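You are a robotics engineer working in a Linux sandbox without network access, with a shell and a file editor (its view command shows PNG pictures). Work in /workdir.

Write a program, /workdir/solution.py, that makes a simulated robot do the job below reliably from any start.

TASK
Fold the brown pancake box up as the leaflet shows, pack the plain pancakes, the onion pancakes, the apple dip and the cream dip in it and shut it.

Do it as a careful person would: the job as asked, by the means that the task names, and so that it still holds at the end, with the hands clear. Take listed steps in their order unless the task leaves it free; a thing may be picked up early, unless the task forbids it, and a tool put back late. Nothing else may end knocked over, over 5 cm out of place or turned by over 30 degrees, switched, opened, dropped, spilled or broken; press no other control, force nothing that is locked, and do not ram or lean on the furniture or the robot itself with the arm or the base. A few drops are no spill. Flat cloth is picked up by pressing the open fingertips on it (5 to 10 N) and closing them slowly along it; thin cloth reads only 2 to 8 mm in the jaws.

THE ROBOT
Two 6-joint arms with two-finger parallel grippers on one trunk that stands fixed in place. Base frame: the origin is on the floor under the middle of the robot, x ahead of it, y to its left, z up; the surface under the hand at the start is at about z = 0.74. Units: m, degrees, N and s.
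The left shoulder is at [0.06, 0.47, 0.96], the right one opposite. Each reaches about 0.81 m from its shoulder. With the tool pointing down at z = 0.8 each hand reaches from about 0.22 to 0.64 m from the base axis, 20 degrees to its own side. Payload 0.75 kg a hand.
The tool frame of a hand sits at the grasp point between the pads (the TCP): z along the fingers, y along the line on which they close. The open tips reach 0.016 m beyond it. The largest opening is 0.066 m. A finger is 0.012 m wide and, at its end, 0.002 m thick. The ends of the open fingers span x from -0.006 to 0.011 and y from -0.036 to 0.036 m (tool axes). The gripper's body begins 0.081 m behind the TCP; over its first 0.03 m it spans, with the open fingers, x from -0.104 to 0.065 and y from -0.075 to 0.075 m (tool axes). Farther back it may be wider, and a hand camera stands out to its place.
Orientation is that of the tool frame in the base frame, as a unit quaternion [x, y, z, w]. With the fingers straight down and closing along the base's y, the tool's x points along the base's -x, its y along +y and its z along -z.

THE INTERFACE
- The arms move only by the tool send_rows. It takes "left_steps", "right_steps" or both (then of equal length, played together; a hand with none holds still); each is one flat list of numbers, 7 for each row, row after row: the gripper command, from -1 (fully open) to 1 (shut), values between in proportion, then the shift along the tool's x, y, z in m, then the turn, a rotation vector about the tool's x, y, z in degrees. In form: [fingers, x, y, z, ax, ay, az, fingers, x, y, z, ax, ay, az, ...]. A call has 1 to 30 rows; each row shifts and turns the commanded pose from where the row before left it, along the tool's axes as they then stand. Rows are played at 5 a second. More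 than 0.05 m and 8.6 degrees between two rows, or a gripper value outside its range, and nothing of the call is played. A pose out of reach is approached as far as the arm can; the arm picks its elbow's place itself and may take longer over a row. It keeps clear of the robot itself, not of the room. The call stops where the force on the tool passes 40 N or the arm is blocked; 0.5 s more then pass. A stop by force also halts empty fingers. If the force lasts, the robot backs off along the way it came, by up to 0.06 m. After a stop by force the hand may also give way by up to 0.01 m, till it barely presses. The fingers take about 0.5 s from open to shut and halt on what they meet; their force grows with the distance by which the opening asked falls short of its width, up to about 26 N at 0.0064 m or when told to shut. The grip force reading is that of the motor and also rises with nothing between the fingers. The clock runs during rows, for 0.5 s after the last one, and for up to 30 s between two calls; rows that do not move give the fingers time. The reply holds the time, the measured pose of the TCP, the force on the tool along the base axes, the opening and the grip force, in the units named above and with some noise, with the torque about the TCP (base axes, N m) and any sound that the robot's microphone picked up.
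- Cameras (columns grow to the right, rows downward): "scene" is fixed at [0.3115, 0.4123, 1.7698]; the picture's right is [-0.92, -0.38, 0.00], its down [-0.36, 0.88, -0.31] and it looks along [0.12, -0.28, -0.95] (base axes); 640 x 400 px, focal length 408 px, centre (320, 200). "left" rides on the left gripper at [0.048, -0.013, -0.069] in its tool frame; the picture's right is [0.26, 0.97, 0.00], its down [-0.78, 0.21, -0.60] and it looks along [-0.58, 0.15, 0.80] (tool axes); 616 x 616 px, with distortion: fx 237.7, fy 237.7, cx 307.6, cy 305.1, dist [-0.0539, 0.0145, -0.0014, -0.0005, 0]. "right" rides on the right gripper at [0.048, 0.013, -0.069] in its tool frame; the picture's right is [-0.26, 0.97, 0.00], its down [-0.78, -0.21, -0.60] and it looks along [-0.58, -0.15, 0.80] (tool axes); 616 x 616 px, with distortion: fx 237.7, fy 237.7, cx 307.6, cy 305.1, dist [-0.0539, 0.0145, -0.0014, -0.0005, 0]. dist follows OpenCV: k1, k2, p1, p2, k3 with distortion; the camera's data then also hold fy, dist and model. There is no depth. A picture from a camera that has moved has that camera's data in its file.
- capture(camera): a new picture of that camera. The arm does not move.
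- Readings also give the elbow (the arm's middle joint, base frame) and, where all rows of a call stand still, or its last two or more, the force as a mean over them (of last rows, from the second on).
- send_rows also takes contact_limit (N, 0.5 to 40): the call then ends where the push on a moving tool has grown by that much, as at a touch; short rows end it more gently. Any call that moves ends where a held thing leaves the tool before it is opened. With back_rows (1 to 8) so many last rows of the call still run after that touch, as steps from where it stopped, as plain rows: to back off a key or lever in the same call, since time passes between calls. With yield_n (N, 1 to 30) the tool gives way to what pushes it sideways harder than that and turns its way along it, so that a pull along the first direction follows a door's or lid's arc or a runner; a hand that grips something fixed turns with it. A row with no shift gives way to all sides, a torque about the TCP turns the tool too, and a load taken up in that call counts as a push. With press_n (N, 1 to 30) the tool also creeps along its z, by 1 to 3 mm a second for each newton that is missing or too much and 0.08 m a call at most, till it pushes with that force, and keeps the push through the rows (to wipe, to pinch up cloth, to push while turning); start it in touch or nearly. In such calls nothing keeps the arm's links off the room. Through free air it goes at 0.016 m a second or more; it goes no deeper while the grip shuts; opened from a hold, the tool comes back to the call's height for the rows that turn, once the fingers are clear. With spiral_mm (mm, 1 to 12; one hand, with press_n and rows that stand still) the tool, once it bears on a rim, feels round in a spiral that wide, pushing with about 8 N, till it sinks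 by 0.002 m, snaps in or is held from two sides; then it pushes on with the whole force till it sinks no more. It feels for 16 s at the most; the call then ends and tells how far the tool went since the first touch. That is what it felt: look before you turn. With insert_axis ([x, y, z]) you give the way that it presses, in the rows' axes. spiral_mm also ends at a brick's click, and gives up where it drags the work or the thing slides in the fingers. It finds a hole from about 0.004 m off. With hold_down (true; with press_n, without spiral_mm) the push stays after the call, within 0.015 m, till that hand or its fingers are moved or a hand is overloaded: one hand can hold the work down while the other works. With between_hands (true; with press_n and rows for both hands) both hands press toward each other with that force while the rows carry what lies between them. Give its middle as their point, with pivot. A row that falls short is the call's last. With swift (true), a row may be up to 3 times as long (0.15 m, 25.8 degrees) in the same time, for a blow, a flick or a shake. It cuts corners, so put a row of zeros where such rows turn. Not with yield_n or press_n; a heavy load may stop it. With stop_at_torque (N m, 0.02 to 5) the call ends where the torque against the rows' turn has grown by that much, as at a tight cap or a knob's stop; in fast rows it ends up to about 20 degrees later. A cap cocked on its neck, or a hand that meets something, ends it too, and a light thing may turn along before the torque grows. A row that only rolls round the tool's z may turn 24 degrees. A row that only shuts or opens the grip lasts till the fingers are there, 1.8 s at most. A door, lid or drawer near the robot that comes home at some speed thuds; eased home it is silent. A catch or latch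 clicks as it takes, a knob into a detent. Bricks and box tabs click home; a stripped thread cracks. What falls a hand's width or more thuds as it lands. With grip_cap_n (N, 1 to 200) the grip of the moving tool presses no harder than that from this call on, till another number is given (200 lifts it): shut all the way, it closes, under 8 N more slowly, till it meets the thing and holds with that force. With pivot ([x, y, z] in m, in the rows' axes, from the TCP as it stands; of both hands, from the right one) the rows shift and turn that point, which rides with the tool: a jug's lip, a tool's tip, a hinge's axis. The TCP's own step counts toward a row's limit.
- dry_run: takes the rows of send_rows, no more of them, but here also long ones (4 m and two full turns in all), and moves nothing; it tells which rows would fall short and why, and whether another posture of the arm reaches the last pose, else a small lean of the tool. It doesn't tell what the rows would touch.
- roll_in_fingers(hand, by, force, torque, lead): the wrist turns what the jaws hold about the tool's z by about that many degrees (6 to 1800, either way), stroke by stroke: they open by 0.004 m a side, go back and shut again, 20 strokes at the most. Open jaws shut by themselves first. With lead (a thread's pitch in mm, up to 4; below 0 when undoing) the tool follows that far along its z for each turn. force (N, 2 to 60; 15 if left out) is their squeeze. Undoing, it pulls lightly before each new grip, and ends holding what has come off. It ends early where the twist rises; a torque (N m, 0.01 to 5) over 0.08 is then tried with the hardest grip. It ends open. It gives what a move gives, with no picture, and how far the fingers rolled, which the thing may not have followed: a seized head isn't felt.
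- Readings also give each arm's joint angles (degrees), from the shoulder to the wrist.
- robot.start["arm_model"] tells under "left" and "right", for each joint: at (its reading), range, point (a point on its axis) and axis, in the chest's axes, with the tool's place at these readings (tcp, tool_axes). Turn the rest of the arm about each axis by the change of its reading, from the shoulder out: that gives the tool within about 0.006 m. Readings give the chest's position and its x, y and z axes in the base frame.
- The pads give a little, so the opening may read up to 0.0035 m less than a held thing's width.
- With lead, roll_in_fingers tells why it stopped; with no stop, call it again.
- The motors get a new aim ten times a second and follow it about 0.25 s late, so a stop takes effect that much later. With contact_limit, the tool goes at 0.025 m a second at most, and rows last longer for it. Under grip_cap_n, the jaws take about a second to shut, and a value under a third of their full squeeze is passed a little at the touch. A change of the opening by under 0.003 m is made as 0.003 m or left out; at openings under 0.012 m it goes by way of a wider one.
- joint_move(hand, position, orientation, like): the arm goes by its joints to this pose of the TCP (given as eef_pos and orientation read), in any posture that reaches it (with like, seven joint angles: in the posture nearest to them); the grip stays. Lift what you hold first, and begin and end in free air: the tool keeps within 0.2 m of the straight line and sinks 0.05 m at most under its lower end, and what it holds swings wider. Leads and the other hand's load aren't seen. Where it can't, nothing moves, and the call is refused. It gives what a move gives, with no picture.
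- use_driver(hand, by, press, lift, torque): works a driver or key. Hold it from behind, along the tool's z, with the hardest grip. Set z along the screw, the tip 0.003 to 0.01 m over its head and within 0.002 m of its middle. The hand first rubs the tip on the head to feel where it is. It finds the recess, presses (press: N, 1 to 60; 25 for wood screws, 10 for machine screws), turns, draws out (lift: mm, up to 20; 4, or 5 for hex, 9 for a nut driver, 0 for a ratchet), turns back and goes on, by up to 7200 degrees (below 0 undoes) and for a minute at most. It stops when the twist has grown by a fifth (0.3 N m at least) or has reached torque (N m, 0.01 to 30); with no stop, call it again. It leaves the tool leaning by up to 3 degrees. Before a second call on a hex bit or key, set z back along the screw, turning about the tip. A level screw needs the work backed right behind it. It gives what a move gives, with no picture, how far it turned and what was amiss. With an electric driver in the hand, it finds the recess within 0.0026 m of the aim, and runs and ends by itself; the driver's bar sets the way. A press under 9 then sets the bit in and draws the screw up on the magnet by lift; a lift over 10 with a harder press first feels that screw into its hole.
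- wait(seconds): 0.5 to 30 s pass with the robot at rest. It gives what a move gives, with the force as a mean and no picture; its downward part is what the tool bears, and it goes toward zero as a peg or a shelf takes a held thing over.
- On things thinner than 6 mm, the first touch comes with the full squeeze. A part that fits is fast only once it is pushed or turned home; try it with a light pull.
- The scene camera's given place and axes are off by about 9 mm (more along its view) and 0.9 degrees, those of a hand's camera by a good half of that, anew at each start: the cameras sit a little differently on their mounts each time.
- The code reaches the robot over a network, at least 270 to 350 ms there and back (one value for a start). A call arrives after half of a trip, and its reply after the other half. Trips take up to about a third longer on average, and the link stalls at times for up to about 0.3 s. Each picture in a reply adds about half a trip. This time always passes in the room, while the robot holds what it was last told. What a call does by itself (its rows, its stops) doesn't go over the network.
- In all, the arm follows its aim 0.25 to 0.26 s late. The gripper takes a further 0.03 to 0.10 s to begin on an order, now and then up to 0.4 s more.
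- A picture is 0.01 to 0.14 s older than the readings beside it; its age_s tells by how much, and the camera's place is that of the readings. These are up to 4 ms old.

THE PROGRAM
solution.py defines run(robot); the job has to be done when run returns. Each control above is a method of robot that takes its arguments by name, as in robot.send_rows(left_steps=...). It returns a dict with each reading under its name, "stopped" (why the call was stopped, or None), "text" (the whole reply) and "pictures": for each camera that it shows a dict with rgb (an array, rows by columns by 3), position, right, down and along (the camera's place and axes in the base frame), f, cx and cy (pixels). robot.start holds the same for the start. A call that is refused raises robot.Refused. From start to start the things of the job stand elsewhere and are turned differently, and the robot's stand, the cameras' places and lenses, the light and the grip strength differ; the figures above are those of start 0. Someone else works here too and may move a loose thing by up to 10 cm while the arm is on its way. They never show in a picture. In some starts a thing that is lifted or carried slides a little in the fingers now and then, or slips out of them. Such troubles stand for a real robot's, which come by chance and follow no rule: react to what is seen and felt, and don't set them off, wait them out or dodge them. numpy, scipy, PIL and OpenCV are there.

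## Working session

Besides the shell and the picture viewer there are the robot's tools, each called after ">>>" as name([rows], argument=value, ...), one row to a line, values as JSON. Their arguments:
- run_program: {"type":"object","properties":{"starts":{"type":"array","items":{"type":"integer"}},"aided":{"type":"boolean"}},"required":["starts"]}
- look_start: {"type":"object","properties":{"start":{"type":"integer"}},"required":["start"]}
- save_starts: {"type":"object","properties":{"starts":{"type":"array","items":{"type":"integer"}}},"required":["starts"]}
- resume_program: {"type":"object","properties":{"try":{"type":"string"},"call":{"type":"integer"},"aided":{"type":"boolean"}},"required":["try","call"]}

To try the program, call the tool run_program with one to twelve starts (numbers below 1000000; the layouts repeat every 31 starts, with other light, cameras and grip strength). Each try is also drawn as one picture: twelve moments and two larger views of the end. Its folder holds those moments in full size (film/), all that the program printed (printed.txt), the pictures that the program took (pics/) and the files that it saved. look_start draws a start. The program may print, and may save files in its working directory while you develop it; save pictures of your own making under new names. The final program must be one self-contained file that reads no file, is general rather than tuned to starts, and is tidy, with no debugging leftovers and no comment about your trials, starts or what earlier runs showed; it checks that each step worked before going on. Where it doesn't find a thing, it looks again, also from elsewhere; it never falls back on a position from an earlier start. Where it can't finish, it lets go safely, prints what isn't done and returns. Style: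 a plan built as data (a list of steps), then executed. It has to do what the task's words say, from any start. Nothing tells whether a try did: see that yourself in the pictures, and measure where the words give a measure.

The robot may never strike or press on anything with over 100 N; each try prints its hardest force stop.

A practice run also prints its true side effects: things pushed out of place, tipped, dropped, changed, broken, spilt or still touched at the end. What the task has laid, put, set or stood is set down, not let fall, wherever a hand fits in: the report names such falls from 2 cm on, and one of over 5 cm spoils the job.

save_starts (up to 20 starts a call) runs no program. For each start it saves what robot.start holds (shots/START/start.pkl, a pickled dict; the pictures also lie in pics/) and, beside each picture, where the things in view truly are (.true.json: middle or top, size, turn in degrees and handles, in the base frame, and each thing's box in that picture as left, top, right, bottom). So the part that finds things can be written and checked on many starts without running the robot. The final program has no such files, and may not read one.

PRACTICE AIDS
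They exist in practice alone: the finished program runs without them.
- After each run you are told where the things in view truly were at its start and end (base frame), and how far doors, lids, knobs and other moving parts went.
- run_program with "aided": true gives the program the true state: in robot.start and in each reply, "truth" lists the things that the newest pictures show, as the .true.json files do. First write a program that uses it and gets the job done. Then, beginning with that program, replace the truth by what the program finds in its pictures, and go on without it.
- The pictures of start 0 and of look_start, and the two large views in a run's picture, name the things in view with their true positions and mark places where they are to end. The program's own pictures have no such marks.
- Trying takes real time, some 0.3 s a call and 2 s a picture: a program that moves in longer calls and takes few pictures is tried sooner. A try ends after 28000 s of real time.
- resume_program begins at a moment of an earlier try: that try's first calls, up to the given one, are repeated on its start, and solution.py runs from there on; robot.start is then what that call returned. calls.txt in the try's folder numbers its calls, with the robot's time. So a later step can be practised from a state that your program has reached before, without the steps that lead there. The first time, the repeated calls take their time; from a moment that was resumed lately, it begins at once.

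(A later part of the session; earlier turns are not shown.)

View /workdir/runs/105_start171/film.png

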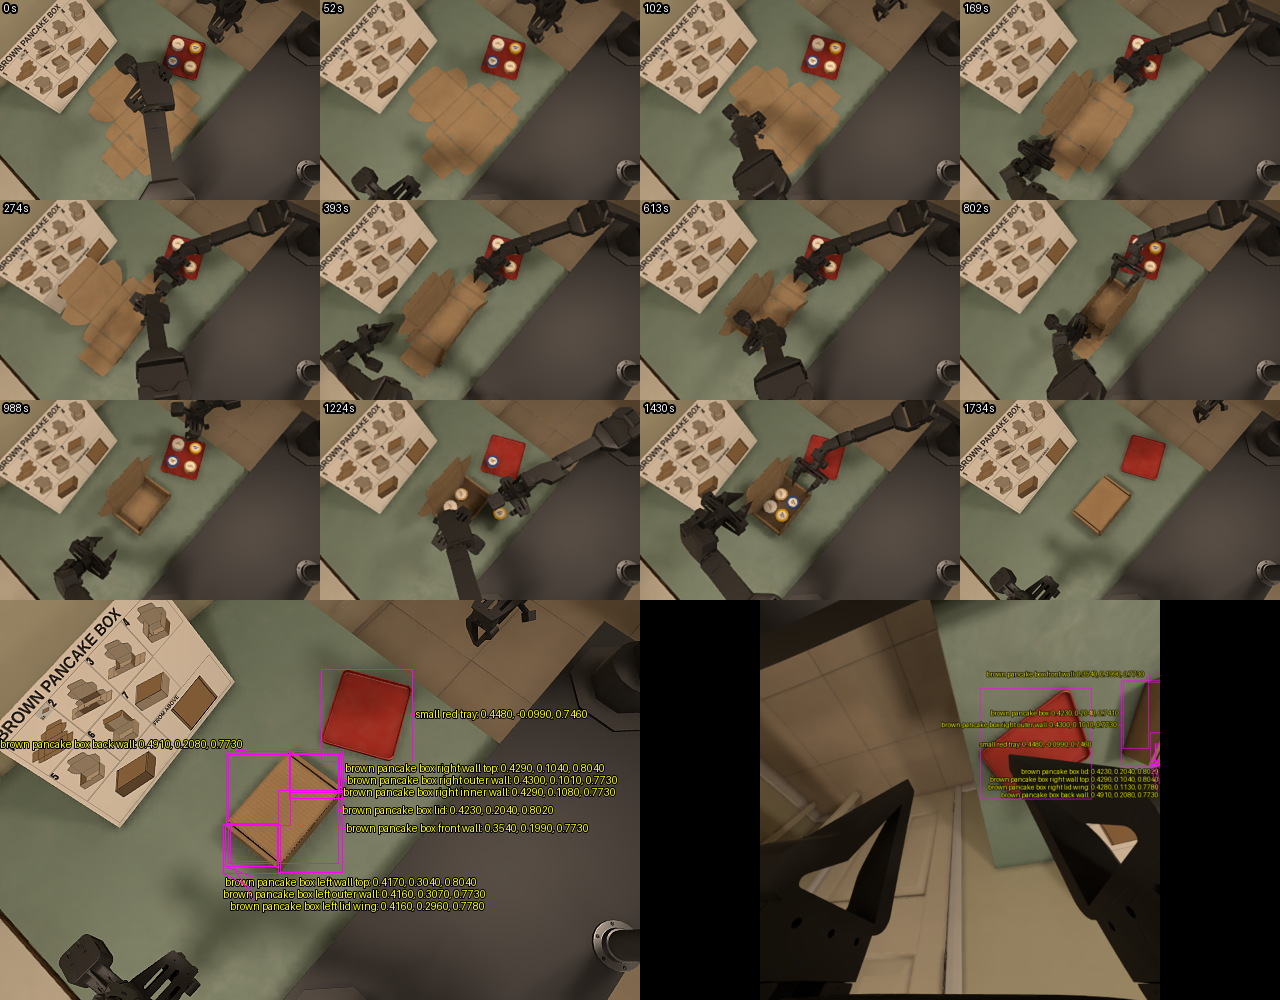

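View /workdir/runs/105_start158/film.png

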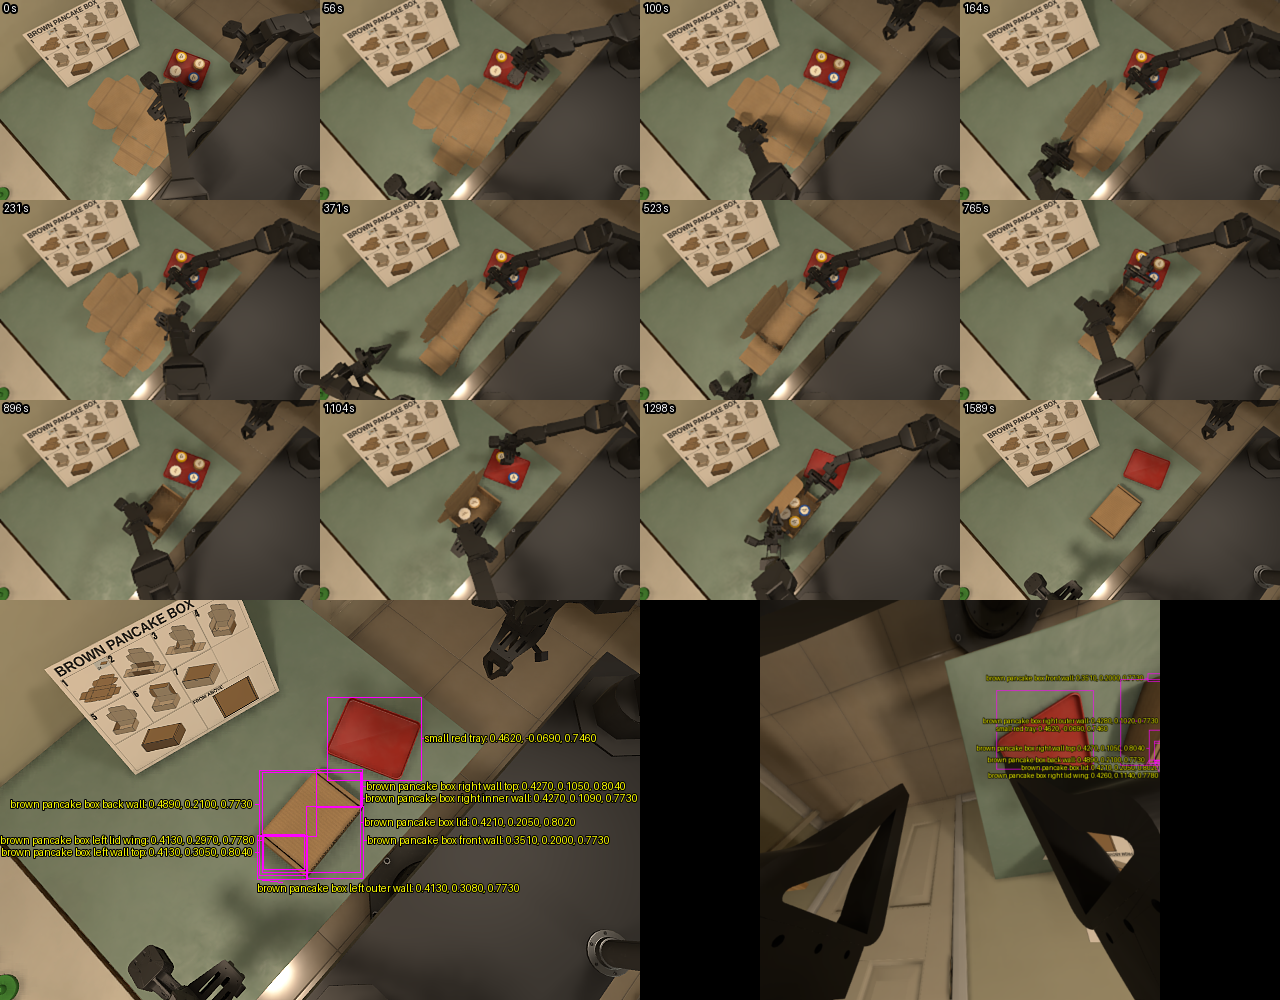

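>>> run_program(starts=[196,224,160])

```text
start 196: the program ran to its end; ended at 1613 s after 623 calls; force stops 0; side effects: none; picture: runs/106_start196/film.png
truly, at the start (base frame, m): brown pancake box middle [0.309, 0.284, 0.741], turned -107.0 degrees; plain pancakes middle [0.466, -0.021, 0.757], turned -58.0 degrees; brown pancake box inside top [0.313, 0.283, 0.743], turned -107.0 degrees; onion pancakes middle [0.427, -0.141, 0.757], turned -58.0 degrees; apple dip middle [0.509, -0.091, 0.757], turned -58.0 degrees; cream dip middle [0.384, -0.071, 0.757], turned -58.0 degrees; small red tray middle [0.446, -0.081, 0.746], turned -58.0 degrees; brown pancake box back wall middle [0.405, 0.254, 0.741], turned to -0.0 degrees (shut 90.0, open 0.0); brown pancake box right inner wall middle [0.248, 0.089, 0.741], turned to 0.0 degrees (shut 90.0, open 0.0); brown pancake box right back ear middle [0.364, 0.129, 0.741], turned to 0.0 degrees (shut 90.0, open 0.0); brown pancake box right outer wall middle [0.269, 0.155, 0.741], turned to 0.0 degrees (shut 90.0, open 0.0); brown pancake box right wall top middle [0.258, 0.122, 0.741], turned to 0.0 degrees (shut 90.0, open 0.0); brown pancake box front wall middle [0.213, 0.314, 0.741], turned to 0.0 degrees (shut 90.0, open 0.0); brown pancake box right lid wing middle [0.466, 0.113, 0.741], turned to 0.0 degrees (shut 90.0, open 0.0); brown pancake box lid middle [0.499, 0.224, 0.741], turned to 0.0 degrees (shut 90.0, open 0.0); brown pancake box left back ear middle [0.443, 0.379, 0.741], turned to 0.0 degrees (shut 90.0, open 0.0)
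truly, at the end (base frame, m): brown pancake box middle [0.418, 0.197, 0.741], turned -88.0 degrees; brown pancake box left wall top middle [0.413, 0.297, 0.804], turned to 94.0 degrees (shut 90.0, open 0.0); small red tray middle [0.446, -0.081, 0.746], turned -58.0 degrees; brown pancake box left outer wall middle [0.413, 0.301, 0.773], turned to 89.6 degrees (shut 90.0, open 0.0); brown pancake box left lid wing middle [0.413, 0.29, 0.778], turned to 89.0 degrees (shut 90.0, open 0.0); brown pancake box lid middle [0.418, 0.197, 0.802], turned to 90.9 degrees (shut 90.0, open 0.0); brown pancake box front wall middle [0.348, 0.194, 0.773], turned to 89.3 degrees (shut 90.0, open 0.0); brown pancake box right wall top middle [0.422, 0.097, 0.804], turned to 93.9 degrees (shut 90.0, open 0.0); brown pancake box right outer wall middle [0.422, 0.094, 0.773], turned to 89.6 degrees (shut 90.0, open 0.0); brown pancake box right inner wall middle [0.422, 0.101, 0.773], turned to 85.5 degrees (shut 90.0, open 0.0); brown pancake box right lid wing middle [0.421, 0.105, 0.778], turned to 89.7 degrees (shut 90.0, open 0.0)
truly, parts that move: brown pancake box back wall turns from 90 (shut) to 0 (open) degrees: -0 at the start, -0 to 152.6 on the way, 91.1 at the end; brown pancake box right inner wall turns from 90 (shut) to 0 (open) degrees: 0 at the start, 0 to 112 on the way, 85.5 at the end; brown pancake box right back ear turns from 90 (shut) to 0 (open) degrees: 0 at the start, -35.4 to 156 on the way, 89.6 at the end; brown pancake box right outer wall turns from 90 (shut) to 0 (open) degrees: 0 at the start, -3.2 to 90.4 on the way, 89.6 at the end; brown pancake box right wall top turns from 90 (shut) to 0 (open) degrees: 0 at the start, -0.2 to 97.6 on the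 way, 93.9 at the end; brown pancake box front wall turns from 90 (shut) to 0 (open) degrees: 0 at the start, 0 to 151.2 on the way, 89.3 at the end; brown pancake box right lid wing turns from 90 (shut) to 0 (open) degrees: 0 at the start, 0 to 168 on the way, 89.7 at the end; brown pancake box lid turns from 90 (shut) to 0 (open) degrees: 0 at the start, -7 to 90.9 on the way, 90.9 at the end
The box is folded, packed and shut.

start 224: the program ran to its end; ended at 585 s after 220 calls; force stops 0; side effects: none; picture: runs/106_start224/film.png
truly, at the start (base frame, m): brown pancake box middle [0.345, 0.211, 0.741], turned -85.0 degrees; plain pancakes middle [0.447, -0.105, 0.757], turned -23.0 degrees; brown pancake box inside top [0.349, 0.211, 0.743], turned -85.0 degrees; onion pancakes middle [0.485, -0.225, 0.757], turned -23.0 degrees; apple dip middle [0.522, -0.137, 0.757], turned -23.0 degrees; cream dip middle [0.41, -0.194, 0.757], turned -23.0 degrees; small red tray middle [0.466, -0.165, 0.746], turned -23.0 degrees; brown pancake box right inner wall middle [0.363, 0.007, 0.741], turned to 0.0 degrees (shut 90.0, open 0.0); brown pancake box right outer wall middle [0.357, 0.076, 0.741], turned to 0.0 degrees (shut 90.0, open 0.0); brown pancake box front wall middle [0.245, 0.202, 0.741], turned to 0.0 degrees (shut 90.0, open 0.0); brown pancake box right front ear middle [0.258, 0.071, 0.741], turned to -0.0 degrees (shut 90.0, open 0.0); brown pancake box right wall top middle [0.36, 0.041, 0.741], turned to 0.0 degrees (shut 90.0, open 0.0); brown pancake box back wall middle [0.446, 0.22, 0.741], turned to -0.0 degrees (shut 90.0, open 0.0); brown pancake box right back ear middle [0.456, 0.089, 0.741], turned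 to 0.0 degrees (shut 90.0, open 0.0); brown pancake box left outer wall middle [0.333, 0.345, 0.741], turned to 0.0 degrees (shut 90.0, open 0.0); brown pancake box left front ear middle [0.235, 0.332, 0.741], turned to -0.0 degrees (shut 90.0, open 0.0)
truly, at the end (base frame, m): brown pancake box middle [0.474, 0.292, 0.742], turned -109.0 degrees; plain pancakes middle [0.447, -0.105, 0.757], turned -23.0 degrees; brown pancake box inside top [0.478, 0.29, 0.743], turned -109.0 degrees; onion pancakes middle [0.485, -0.225, 0.757], turned -23.0 degrees; apple dip middle [0.522, -0.137, 0.757], turned -23.0 degrees; cream dip middle [0.41, -0.194, 0.757], turned -23.0 degrees; brown pancake box left front ear middle [0.441, 0.44, 0.772], turned to -18.2 degrees (shut 90.0, open 0.0); small red tray middle [0.466, -0.165, 0.746], turned -23.0 degrees; brown pancake box left inner wall middle [0.539, 0.482, 0.754], turned to 24.0 degrees (shut 90.0, open 0.0); brown pancake box front wall middle [0.408, 0.314, 0.773], turned to 88.9 degrees (shut 90.0, open 0.0); brown pancake box left wall top middle [0.529, 0.453, 0.742], turned to -0.2 degrees (shut 90.0, open 0.0); brown pancake box left outer wall middle [0.517, 0.419, 0.742], turned to 0.0 degrees (shut 90.0, open 0.0); brown pancake box left back ear middle [0.592, 0.389, 0.771], turned to 15.6 degrees (shut 90.0, open 0.0); brown pancake box right front ear middle [0.357, 0.195, 0.772], turned to -18.2 degrees (shut 90.0, open 0.0); brown pancake box left lid wing middle [0.653, 0.353, 0.846], turned to 0.0 degrees (shut 90.0, open 0.0); brown pancake box back wall middle [0.558, 0.263, 0.767], turned to 52.3 degrees (shut 90.0, open 0.0)
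truly, parts that move: brown pancake box right inner wall turns from 90 (shut) to 0 (open) degrees: 0 at the start, 0 to 1.6 on the way, 0.1 at the end; brown pancake box right outer wall turns from 90 (shut) to 0 (open) degrees: 0 at the start, -3.3 to 1.8 on the way, 0 at the end; brown pancake box front wall turns from 90 (shut) to 0 (open) degrees: 0 at the start, 0 to 151.8 on the way, 88.9 at the end; brown pancake box right front ear turns from 90 (shut) to 0 (open) degrees: -0 at the start, -38.8 to 1.3 on the way, -18.2 at the end; brown pancake box right wall top turns from 90 (shut) to 0 (open) degrees: 0 at the start, -0.1 to 0.9 on the way, -0.1 at the end; brown pancake box back wall turns from 90 (shut) to 0 (open) degrees: -0 at the start, -0.2 to 86 on the way, 52.3 at the end; brown pancake box right back ear turns from 90 (shut) to 0 (open) degrees: 0 at the start, -1.4 to 0.6 on the way, -1.3 at the end; brown pancake box left outer wall turns from 90 (shut) to 0 (open) degrees: 0 at the start, -0.8 to 0.6 on the way, 0 at the end
Could not raise the front wall: the front wall stands at 34 degrees.
Could not crease the back wall: the left arm does not reach [0.704 0.443 0.866].
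Could not crease the back wall: the left arm does not reach [0.703 0.444 0.867].
Could not crease the back wall: the left arm does not reach [0.704 0.444 0.867].
Could not crease the back wall: the left arm does not reach [0.705 0.445 0.866].
Stopped, since 4 tries to crease the back wall have failed. Not done: crease the back wall; swing in the left back ear; swing in the left front ear; square the left back ear; square the left front ear; stand the long walls upright for the left end; raise the left outer wall; roll the left inner wall down; press the left tabs home; turn the box round; lift the right inner wall; swing in the right back ear; swing in the right front ear; square the right back ear; square the right front ear; stand the long walls upright for the right end; raise the right outer wall; roll the right inner wall down; press the right tabs home; turn the box back; pack the plain pancakes; pack the onion pancakes; pack the apple dip; pack the cream dip; see that all four tubs are in the box; bend the lid's end flap; bend the lid's left wing; bend the lid's right wing; lower the lid; tuck the lid in; press the lid home; take the hands away.

start 160: the program ran to its end; ended at 1731 s after 672 calls; force stops 0; side effects: none; picture: runs/106_start160/film.png
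truly, at the start (base frame, m): brown pancake box middle [0.386, 0.269, 0.741], turned -78.0 degrees; plain pancakes middle [0.543, -0.065, 0.757], turned -90.0 degrees; brown pancake box inside top [0.39, 0.269, 0.743], turned -78.0 degrees; onion pancakes middle [0.447, -0.147, 0.757], turned -90.0 degrees; apple dip middle [0.543, -0.147, 0.757], turned -90.0 degrees; cream dip middle [0.447, -0.065, 0.757], turned -90.0 degrees; brown pancake box right outer wall middle [0.415, 0.137, 0.741], turned to 0.0 degrees (shut 90.0, open 0.0); brown pancake box back wall middle [0.485, 0.29, 0.741], turned to -0.0 degrees (shut 90.0, open 0.0); brown pancake box right back ear middle [0.511, 0.161, 0.741], turned to 0.0 degrees (shut 90.0, open 0.0); brown pancake box right wall top middle [0.422, 0.102, 0.741], turned to 0.0 degrees (shut 90.0, open 0.0); brown pancake box front wall middle [0.288, 0.247, 0.741], turned to 0.0 degrees (shut 90.0, open 0.0); brown pancake box right front ear middle [0.317, 0.119, 0.741], turned to -0.0 degrees (shut 90.0, open 0.0); brown pancake box right inner wall middle [0.429, 0.069, 0.741], turned to 0.0 degrees (shut 90.0, open 0.0); brown pancake box left outer wall middle [0.358, 0.4, 0.741], turned to 0.0 degrees (shut 90.0, open 0.0); brown pancake box lid middle [0.581, 0.311, 0.741], turned to 0.0 degrees (shut 90.0, open 0.0); brown pancake box right lid wing middle [0.607, 0.198, 0.741], turned to 0.0 degrees (shut 90.0, open 0.0)
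truly, at the end (base frame, m): brown pancake box middle [0.426, 0.203, 0.741], turned -86.0 degrees; brown pancake box left wall top middle [0.42, 0.303, 0.804], turned to 94.5 degrees (shut 90.0, open 0.0); brown pancake box left outer wall middle [0.42, 0.306, 0.773], turned to 89.6 degrees (shut 90.0, open 0.0); small red tray middle [0.495, -0.106, 0.746], turned -90.0 degrees; brown pancake box left lid wing middle [0.42, 0.295, 0.778], turned to 89.4 degrees (shut 90.0, open 0.0); brown pancake box left inner wall middle [0.42, 0.299, 0.773], turned to 84.9 degrees (shut 90.0, open 0.0); brown pancake box lid middle [0.427, 0.203, 0.802], turned to 90.9 degrees (shut 90.0, open 0.0); brown pancake box front wall middle [0.357, 0.198, 0.773], turned to 89.3 degrees (shut 90.0, open 0.0); brown pancake box right wall top middle [0.432, 0.103, 0.804], turned to 93.9 degrees (shut 90.0, open 0.0); brown pancake box right outer wall middle [0.433, 0.099, 0.773], turned to 89.6 degrees (shut 90.0, open 0.0); brown pancake box right inner wall middle [0.432, 0.107, 0.773], turned to 85.4 degrees (shut 90.0, open 0.0); brown pancake box back wall middle [0.495, 0.207, 0.773], turned to 91.1 degrees (shut 90.0, open 0.0)
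truly, parts that move: brown pancake box right outer wall turns from 90 (shut) to 0 (open) degrees: 0 at the start, -4.4 to 90.4 on the way, 89.6 at the end; brown pancake box back wall turns from 90 (shut) to 0 (open) degrees: -0 at the start, -0.3 to 153.2 on the way, 91.1 at the end; brown pancake box right back ear turns from 90 (shut) to 0 (open) degrees: 0 at the start, -33.1 to 160.5 on the way, 89.6 at the end; brown pancake box right wall top turns from 90 (shut) to 0 (open) degrees: 0 at the start, -0.3 to 97.4 on the way, 93.9 at the end; brown pancake box front wall turns from 90 (shut) to 0 (open) degrees: 0 at the start, 0 to 153.1 on the way, 89.3 at the end; brown pancake box right front ear turns from 90 (shut) to 0 (open) degrees: -0 at the start, -44 to 167.9 on the way, 89.6 at the end; brown pancake box right inner wall turns from 90 (shut) to 0 (open) degrees: 0 at the start, 0 to 111.7 on the way, 85.4 at the end; brown pancake box left outer wall turns from 90 (shut) to 0 (open) degrees: 0 at the start, -0.7 to 90.5 on the way, 89.6 at the end
Could not pack the apple dip: the apple dip is no longer there.
The box is folded, packed and shut.
```

View /workdir/runs/106_start224/film.png

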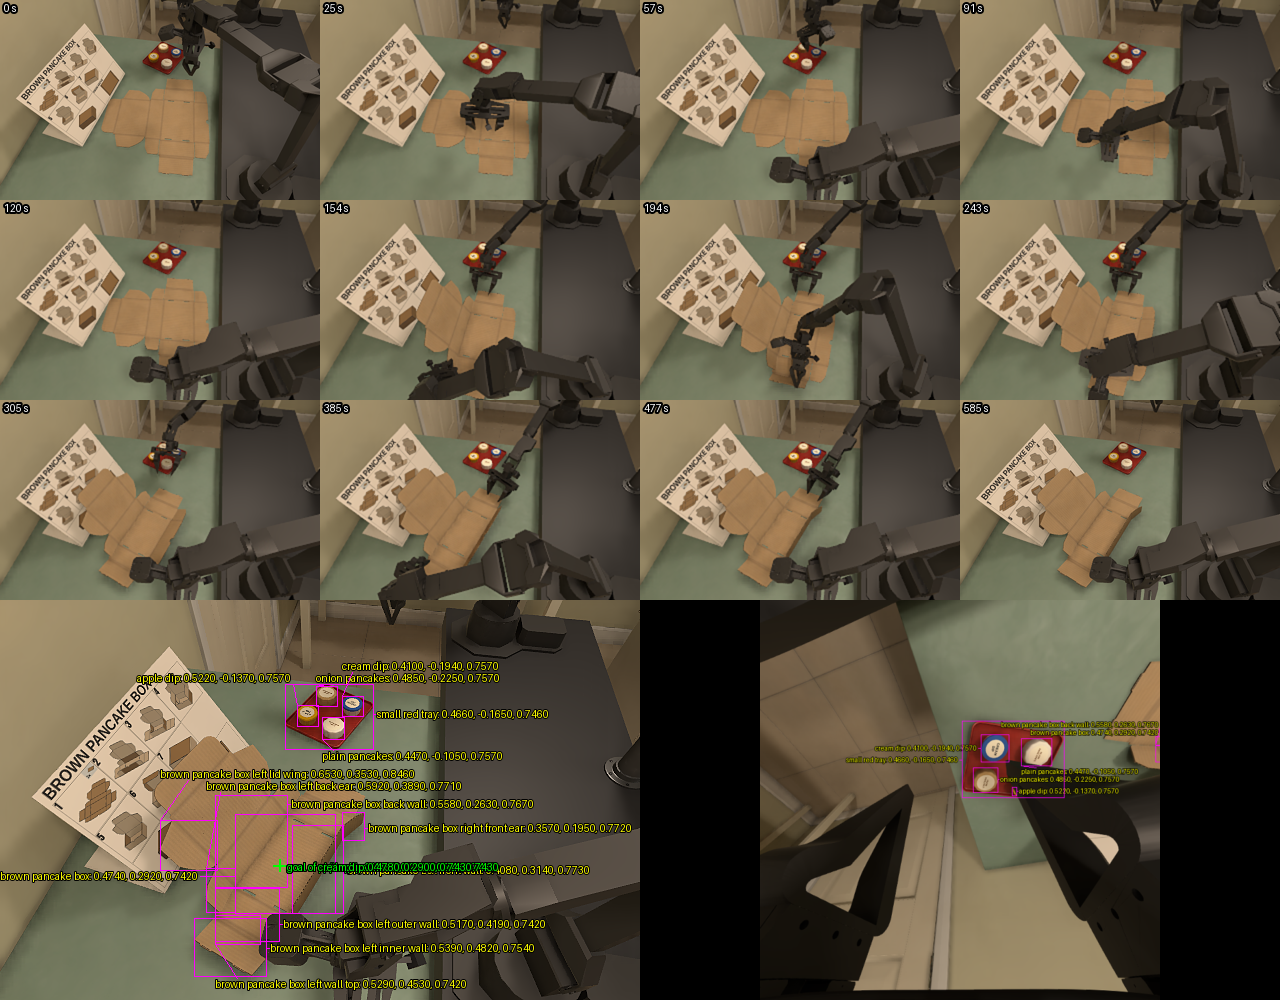

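```bash
cd /workdir && cp solution.py dev/solution_03ba477b.py; cat runs/106_start224/calls.txt | cut -c1-200 | sed -n 1,230p
```

```text
1 0.2 s capture
2 3.4 s joint_move
3 4.8 s send_rows
4 5.2 s capture
5 8.8 s send_rows
6 9.2 s capture
7 16.3 s send_rows
8 18.0 s send_rows
9 18.3 s capture
10 20.9 s send_rows
11 21.2 s capture
12 24.9 s send_rows
13 25.2 s capture
14 29.4 s send_rows
15 29.7 s capture
16 34.2 s send_rows
17 34.5 s capture
18 39.7 s send_rows
19 40.1 s capture
20 50.8 s send_rows
21 52.8 s joint_move
22 54.3 s send_rows
23 54.6 s capture
24 57.4 s send_rows
25 57.7 s capture
26 60.3 s send_rows
27 60.6 s capture
28 61.9 s joint_move
29 66.3 s send_rows
30 66.6 s capture
31 70.1 s send_rows
32 70.4 s capture
33 74.7 s send_rows
34 75.0 s capture
35 85.2 s send_rows
36 88.1 s send_rows
37 88.4 s capture
38 90.6 s send_rows
39 93.7 s send_rows
40 100.3 s send_rows
41 103.8 s send_rows
42 106.1 s send_rows
43 107.5 s send_rows
44 110.0 s send_rows
45 111.8 s send_rows
46 114.0 s send_rows
47 114.3 s capture
48 116.7 s send_rows
49 117.1 s capture
50 120.1 s send_rows
51 127.6 s send_rows
52 130.9 s send_rows
53 132.7 s send_rows
54 135.8 s send_rows
55 137.2 s send_rows
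56 138.8 s send_rows
57 140.8 s send_rows
58 142.6 s send_rows
59 145.6 s send_rows
60 149.5 s send_rows
61 151.3 s send_rows
62 154.1 s send_rows
63 160.9 s send_rows
64 162.7 s send_rows
65 164.3 s send_rows
66 166.9 s send_rows
67 169.2 s send_rows
68 169.6 s capture
69 171.6 s send_rows
70 171.9 s capture
71 177.7 s send_rows
72 178.0 s capture
73 180.2 s send_rows
74 183.4 s send_rows
75 190.1 s send_rows
76 194.1 s send_rows
77 196.3 s send_rows
78 197.8 s send_rows
79 200.2 s send_rows
80 204.6 s send_rows
81 204.9 s capture
82 206.8 s send_rows
83 207.2 s capture
84 215.3 s send_rows
85 215.7 s capture
86 217.9 s send_rows
87 221.2 s send_rows
88 227.9 s send_rows
89 231.1 s send_rows
90 233.1 s send_rows
91 234.6 s send_rows
92 237.0 s send_rows
93 243.4 s send_rows
94 243.8 s capture
95 245.7 s send_rows
96 246.0 s capture
97 253.5 s send_rows
98 256.4 s send_rows
99 263.3 s send_rows
100 266.5 s send_rows
101 269.6 s send_rows
102 273.1 s send_rows
103 274.8 s send_rows
104 276.6 s send_rows
105 283.2 s send_rows
106 283.5 s capture
107 285.5 s send_rows
108 285.8 s capture
109 288.8 s send_rows
110 293.1 s send_rows
111 293.4 s capture
112 295.8 s send_rows
113 296.2 s capture
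114 298.8 s send_rows
115 303.8 s send_rows
116 305.4 s send_rows
117 309.2 s send_rows
118 310.3 s send_rows
119 311.5 s send_rows
120 314.4 s send_rows
121 314.7 s capture
122 317.1 s send_rows
123 317.5 s capture
124 320.1 s send_rows
125 328.0 s send_rows
126 328.3 s capture
127 330.3 s send_rows
128 330.7 s capture
129 340.6 s send_rows
130 342.5 s send_rows
131 344.5 s send_rows
132 347.2 s send_rows
133 353.6 s send_rows
134 356.2 s send_rows
135 363.2 s send_rows
136 366.0 s send_rows
137 369.0 s send_rows
138 372.3 s send_rows
139 373.9 s send_rows
140 375.8 s send_rows
141 382.5 s send_rows
142 382.9 s capture
143 384.9 s send_rows
144 385.3 s capture
145 392.8 s send_rows
146 395.1 s send_rows
147 402.0 s send_rows
148 403.9 s send_rows
149 405.1 s send_rows
150 406.4 s send_rows
151 407.6 s send_rows
152 408.9 s send_rows
153 410.3 s send_rows
154 411.6 s send_rows
155 415.6 s send_rows
156 418.9 s send_rows
157 420.6 s send_rows
158 422.6 s send_rows
159 424.5 s send_rows
160 429.1 s send_rows
161 429.4 s capture
162 431.8 s send_rows
163 432.1 s capture
164 434.8 s send_rows
165 440.2 s send_rows
166 441.8 s send_rows
167 448.7 s send_rows
168 450.7 s send_rows
169 451.8 s send_rows
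170 453.1 s send_rows
171 456.0 s send_rows
172 456.3 s capture
173 458.7 s send_rows
174 459.1 s capture
175 461.8 s send_rows
176 473.6 s send_rows
177 475.3 s send_rows
178 477.2 s send_rows
179 479.9 s send_rows
180 482.2 s send_rows
181 483.9 s send_rows
182 490.9 s send_rows
183 492.5 s send_rows
184 493.6 s send_rows
185 494.9 s send_rows
186 497.7 s send_rows
187 498.0 s capture
188 500.4 s send_rows
189 500.7 s capture
190 503.4 s send_rows
191 514.8 s send_rows
192 516.4 s send_rows
193 518.2 s send_rows
194 520.9 s send_rows
195 523.2 s send_rows
196 524.8 s send_rows
197 531.7 s send_rows
198 533.3 s send_rows
199 534.4 s send_rows
200 535.6 s send_rows
201 538.4 s send_rows
202 538.7 s capture
203 541.2 s send_rows
204 541.5 s capture
205 544.1 s send_rows
206 555.6 s send_rows
207 557.2 s send_rows
208 559.1 s send_rows
209 561.7 s send_rows
210 564.0 s send_rows
211 565.7 s send_rows
212 572.6 s send_rows
213 574.2 s send_rows
214 575.2 s send_rows
215 576.4 s send_rows
216 579.3 s send_rows
217 579.7 s capture
218 582.2 s send_rows
219 582.5 s capture
220 585.1 s send_rows
```

```bash
cd /workdir && wc -l src/*.py && cat src/i_plan.py src/e_job.py
```

```text
   96 src/a_base.py
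  304 src/b_arm.py
  115 src/c_box.py
  228 src/d_see.py
   49 src/d_tubs.py
  118 src/e_job.py
  362 src/f_fold.py
  176 src/g_pack.py
  165 src/h_lid.py
  116 src/i_plan.py
 1729 total


# ---------------------------------------------------------------- the plan

TRIES = 4


class Step:
    """A part of the job: what it is called and what is done, how the right hand holds the box meanwhile,
    the folds that pictures have to show afterwards, and how many steps are gone back where it fails."""

    def __init__(self, what, action, *values, hold=None, shows=(), back=0):
        self.what, self.action, self.values = what, action, values
        self.hold, self.shows, self.back = hold, dict(shows), back

    def amiss(self, box):
        return ", ".join(f"the {panel} stands at {box.folds[panel]:.0f} degrees"
                         for panel, (least, most) in self.shows.items() if not least <= box.folds[panel] <= most)


def lift_inner_wall(end, finger, hold):
    return Step(f"lift the {end} inner wall", Closer.pinch_up, "left inner", (-237.7, -32), 0, finger, 65, 9,
                hold=hold, shows={"left inner": (8, 60)})


def end_steps(end, hold):
    """The ears and the double wall of the end that lies at the left hand."""
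    return [
        Step(f"swing in the {end} back ear", Closer.swing_ear, "back", hold=hold),
        Step(f"swing in the {end} front ear", Closer.swing_ear, "front", hold=hold, back=1,
             shows={"left back ear": (60, 125), "left front ear": (60, 125)}),
        Step(f"square the {end} back ear", Closer.square_ear, "back", hold=hold, back=2),
        Step(f"square the {end} front ear", Closer.square_ear, "front", hold=hold, back=2),
        Step(f"stand the long walls upright for the {end} end", Closer.stand_walls, hold=hold),
        Step(f"raise the {end} outer wall", Closer.raise_side, hold=hold),
        Step(f"roll the {end} inner wall down", Closer.roll_side, hold=hold, back=1),
        Step(f"press the {end} tabs home", Closer.press_side, hold=hold, back=3),
    ]


PLAN = [
    Step("find the flat box", Closer.find_box),
    Step("lift the left back ear", Closer.pinch_up, "left back ear", (-EAR_EDGE, 94), 0, -1, 60, 6,
         shows={"left back ear": (10, 60)}),
    Step("raise the back wall", Closer.raise_back_wall, shows={"back wall": (35, 100)}, back=1),
    lift_inner_wall("left", -1, "flap"),
    Step("lift the front wall", Closer.pinch_up, "front wall", (55, -WALL_EDGE), 90, 1, 65, 10, 46,
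         hold="flap", shows={"front wall": (10, 100)}),
    Step("raise the front wall", Closer.push_wall, "front wall", 135, hold="flap", shows={"front wall": (50, 100)}),
    Step("crease the front wall", Closer.crease_wall, "front wall", hold="flap"),
    Step("crease the back wall", Closer.crease_wall, "back wall", hold="flap"),
    *end_steps("left", "flap"),
    Step("turn the box round", Closer.move_box, TURNED),
    lift_inner_wall("right", 1, "wall"),
    *end_steps("right", "wall"),
    Step("turn the box back", Closer.move_box, COUNTER),
    *[Step(f"pack the {name}", Closer.pack, name) for name in PLACES],
    Step("see that all four tubs are in the box", Closer.count_tubs, back=len(PLACES)),
    Step("bend the lid's end flap", Closer.bend_tuck, hold="wall", shows={"tuck": (45, 100)}),
    Step("bend the lid's left wing", Closer.swing_wing, hold="wall", shows={"left wing": (78, 115)}),
    Step("bend the lid's right wing", Closer.swing_far_wing, shows={"right wing": (78, 115)}),
    Step("lower the lid", Closer.lower_lid, hold="rim", shows={"lid": (25, 70)}),
    Step("tuck the lid in", Closer.tuck_in, hold="rim", shows={"lid": (77, 98)}),
    Step("press the lid home", Closer.press_lid, shows={"lid": (86.5, 98)}),
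    Step("take the hands away", Closer.rest),
]


def perform(job, step):
    """Do a step and check it."""
    if step.hold != job.held:
        if job.held:
            job.unhold()
        if not job.seen:
            job.inspect()
        if step.hold:
            job.hold(step.hold)
    job.seen = False
    step.action(job, *step.values)
    if step.shows:
        job.inspect(*step.shows)
        require(not step.amiss(job.box), step.amiss(job.box))


def achieve(job, step):
    """Try a step. Where it fails, let go and find the box again. Tell whether its result has come about."""
    before = job.box
    try:
        perform(job, step)
        return True
    except (Trouble, job.robot.Refused) as trouble:
        print(f"Could not {step.what}: {trouble}.")
    job.let_go()
    if job.box.mirror == before.mirror:
        job.box = job.box.but(before.folds)
    if job.calibrated:
        job.inspect(*step.shows, *job.box.loose_walls, "left outer", "left inner", lost=True)
    return bool(step.shows) and not step.amiss(job.box)


def run(robot):
    job, index, failures = Closer(robot), 0, Counter()
    job, index = resumed(job)  # dev
    try:
        while index < len(PLAN):
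            job.next = index; mark(f"{index}" + "'" * sum(failures.values()), PLAN[index].what)  # dev
            if achieve(job, PLAN[index]):
                index += 1
            else:
                failures[index] += 1
                require(failures[index] < TRIES, f"{TRIES} tries to {PLAN[index].what} have failed")
                index -= PLAN[index].back
        print("The box is folded, packed and shut.")
    except Trouble as trouble:
        job.let_go()
        print(f"Stopped, since {trouble}. Not done: {'; '.join(step.what for step in PLAN[index:])}.")


# ---------------------------------------------------------------- finding the box

REST = {"left": Pose([0.30, 0.56, 0.96], pointing(0, 90, -90), FULL_GAP),
        "right": Pose([0.33, -0.25, 0.99], pointing(0, 90, -90), FULL_GAP)}

# Where a hand looks at the box from: shift (m), height (m), azimuth, dip and roll.
SURVEYS = {"left": [(-0.06, 0.0, 0.20, 0, 90, -90), (0.02, -0.10, 0.15, 70, 90, -90), (0.03, 0.0, 0.13, 30, 55, 90),
                    (0.10, 0.08, 0.17, -150, 90, -90), (0.02, 0.14, 0.15, -80, 90, -90),
                    (0.0, 0.05, 0.12, -90, 50, 180), (0.03, 0.0, 0.13, -80, 55, 90), (0.0, 0.04, 0.13, 150, 70, 90)],
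           "right": [(0.0, -0.02, 0.20, 90, 90, -90), (0.05, -0.05, 0.16, 135, 90, -90), (0.0, 0.06, 0.22, 20, 55, 135),
                     (-0.04, -0.02, 0.15, 50, 90, -90), (0.05, 0.08, 0.12, 100, 40, 0), (0.0, 0.10, 0.15, 90, 40, 90)]}
OVERHEAD = 280  # mm: clear of the upright lid
OVERVIEWS = [(0.01, 0.0, OVERHEAD * MM, 0, 72, -90), (0.0, 0.06, OVERHEAD * MM, -30, 80, -90)]
LID_FLAPS = {"tuck", "left wing", "right wing"}


def viewpoints(centre, looks):
    return [Pose([centre[0] + x, centre[1] + y, TABLE + height], pointing(*angles), FULL_GAP)
            for x, y, height, *angles in looks]


class Finder:
    """Keeps track of the box. The worker is the arm at what is called the box's left end; the other one holds it."""

    def __init__(self, robot):
        self.robot = robot
        self.left, self.right = Arm(robot, "left"), Arm(robot, "right")
        self.left.partner, self.right.partner = self.right, self.left
        self.worker, self.box, self.tubs = self.left, Box(0.38, 0.25, -90), {}
        self.calibrated = self.seen = False
        self.holder = self.held = self.carried = None

    @property
    def near_box(self):
        """The nearest place to the box round which the left hand can move freely."""
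        return np.clip(self.box.x, 0.36, 0.42), np.clip(self.box.y, 0.14, 0.36)

    def search_scene(self):
        self.box = search(View(self.robot.capture(camera="scene")["pictures"]["scene"]), self.box, 220, 180)[0]

    def survey(self, arm, centre):
        """Look at the blank from all sides, to learn the arm's errors and the blank's place as this arm finds it."""
        poses = viewpoints(centre, SURVEYS[arm.name])
        arm.anchor(poses[0])
        views = [arm.look_from(pose) for pose in poses]
        box, matches = calibrate(arm, views, search(views[0], self.box, 130, 48)[0])
        arm.settle(FULL_GAP, arm.aim)
        arm.travel(REST[arm.name])
        print(arm.name, "agree", np.array([agreement([view], box) for view in views]), "box", box.x, box.y, box.yaw)  # dev
        require(matches > 500 and min(agreement([view], box) for view in views) > 0.72,
                "the flat box does not show clearly")
        return box

    def find_box(self):
        """Find the flat blank and make both arms agree on its place."""
        self.search_scene()
        self.box = self.survey(self.left, self.near_box)
        seen = self.survey(self.right, (0.36, 0.0))
        twist = self.box.yaw - seen.yaw
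        foot = self.right.chain.points[0]
        shift = self.box.at(0, 0) - foot - turn(UP, twist) @ (seen.at(0, 0) - foot)
        print("twist", twist, "shift", shift * 1e3)  # dev
        require(abs(twist) < 5 and np.linalg.norm(shift) < 55 * MM, "the two hands find the box in different places")
        self.right.chain = self.right.chain.corrected(np.eye(6)[0] * twist * self.right.chain.axes[0, 2], shift)
        self.right.settle(FULL_GAP, self.right.aim)
        self.calibrated = True

    def locate(self, views, *panels):
        """Fit where the box stands and how far these panels are folded; tell whether the pictures bear that out."""
        free = list(dict.fromkeys([*panels, *self.box.loose_walls]))
        box, matches = fit_box(views, self.box, free)
        for panel in dict.fromkeys(panels):
            fold = likeliest_fold(views, box, panel)
            if abs(fold - box.folds[panel]) > 12:
                print("scan", panel, fold)  # dev
                box, matches = max((box, matches), fit_box(views, box.but({panel: fold}), free),
                                   key=lambda fit: agreement(views, fit[0]))
        if matches < 15 or agreement(views, box) < 0.72:
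            return False
        self.box = box
        return True

    def end_views(self, with_lid):
        """Pictures from the box's left end. A gap under the lid shows only from low down."""
        high, steep = ((-215, -10, 240), 38), ((-150, -10, 140), 65)
        middle, low = ((-200, -20, 120), 48), ((-230, -20, 70), 20)
        looks = [middle, low] if self.box.folds["lid"] > 75 else [high if with_lid else steep, middle]
        return [self.worker.look_from(Pose(self.box.at(*place), self.box.pointing(0, dip, 90), FULL_GAP))
                for place, dip in looks]

    def overviews(self):
        with suppress(Trouble):
            self.left.travel(self.left.goal.aloft(OVERHEAD))
        views = [self.left.look_from(pose) for pose in viewpoints(self.near_box, OVERVIEWS)]
        self.left.travel(REST["left"].aloft(OVERHEAD), REST["left"])
        return views

    def look_down(self, *panels):
        """Seek the box in pictures from above; tell whether it shows in them."""
        views = self.overviews()
        self.box = search(views[0], self.box, 130, 48)[0]
        return self.locate(views, *panels, *["lid"] * bool(self.box.folds["back wall"] > 30))

    def inspect(self, *panels, lost=False):
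        """Find the box and these folds anew: from its left end where that will do, else from above, else from afar.
        A box that may have been lost is sought from above first."""
        found = lost and self.look_down(*panels)
        squarely = self.box.folds["back wall"] > 30 and self.box.axes[1, 0] < -0.95
        if squarely and not LID_FLAPS & set(panels):
            with suppress(Trouble):
                found = self.locate(self.end_views("lid" in panels), *panels) or found
        if not (found or self.look_down(*panels)):
            self.search_scene()
            require(self.look_down(*panels), "the box is not to be found")
        self.seen = True
        say("looked")
```

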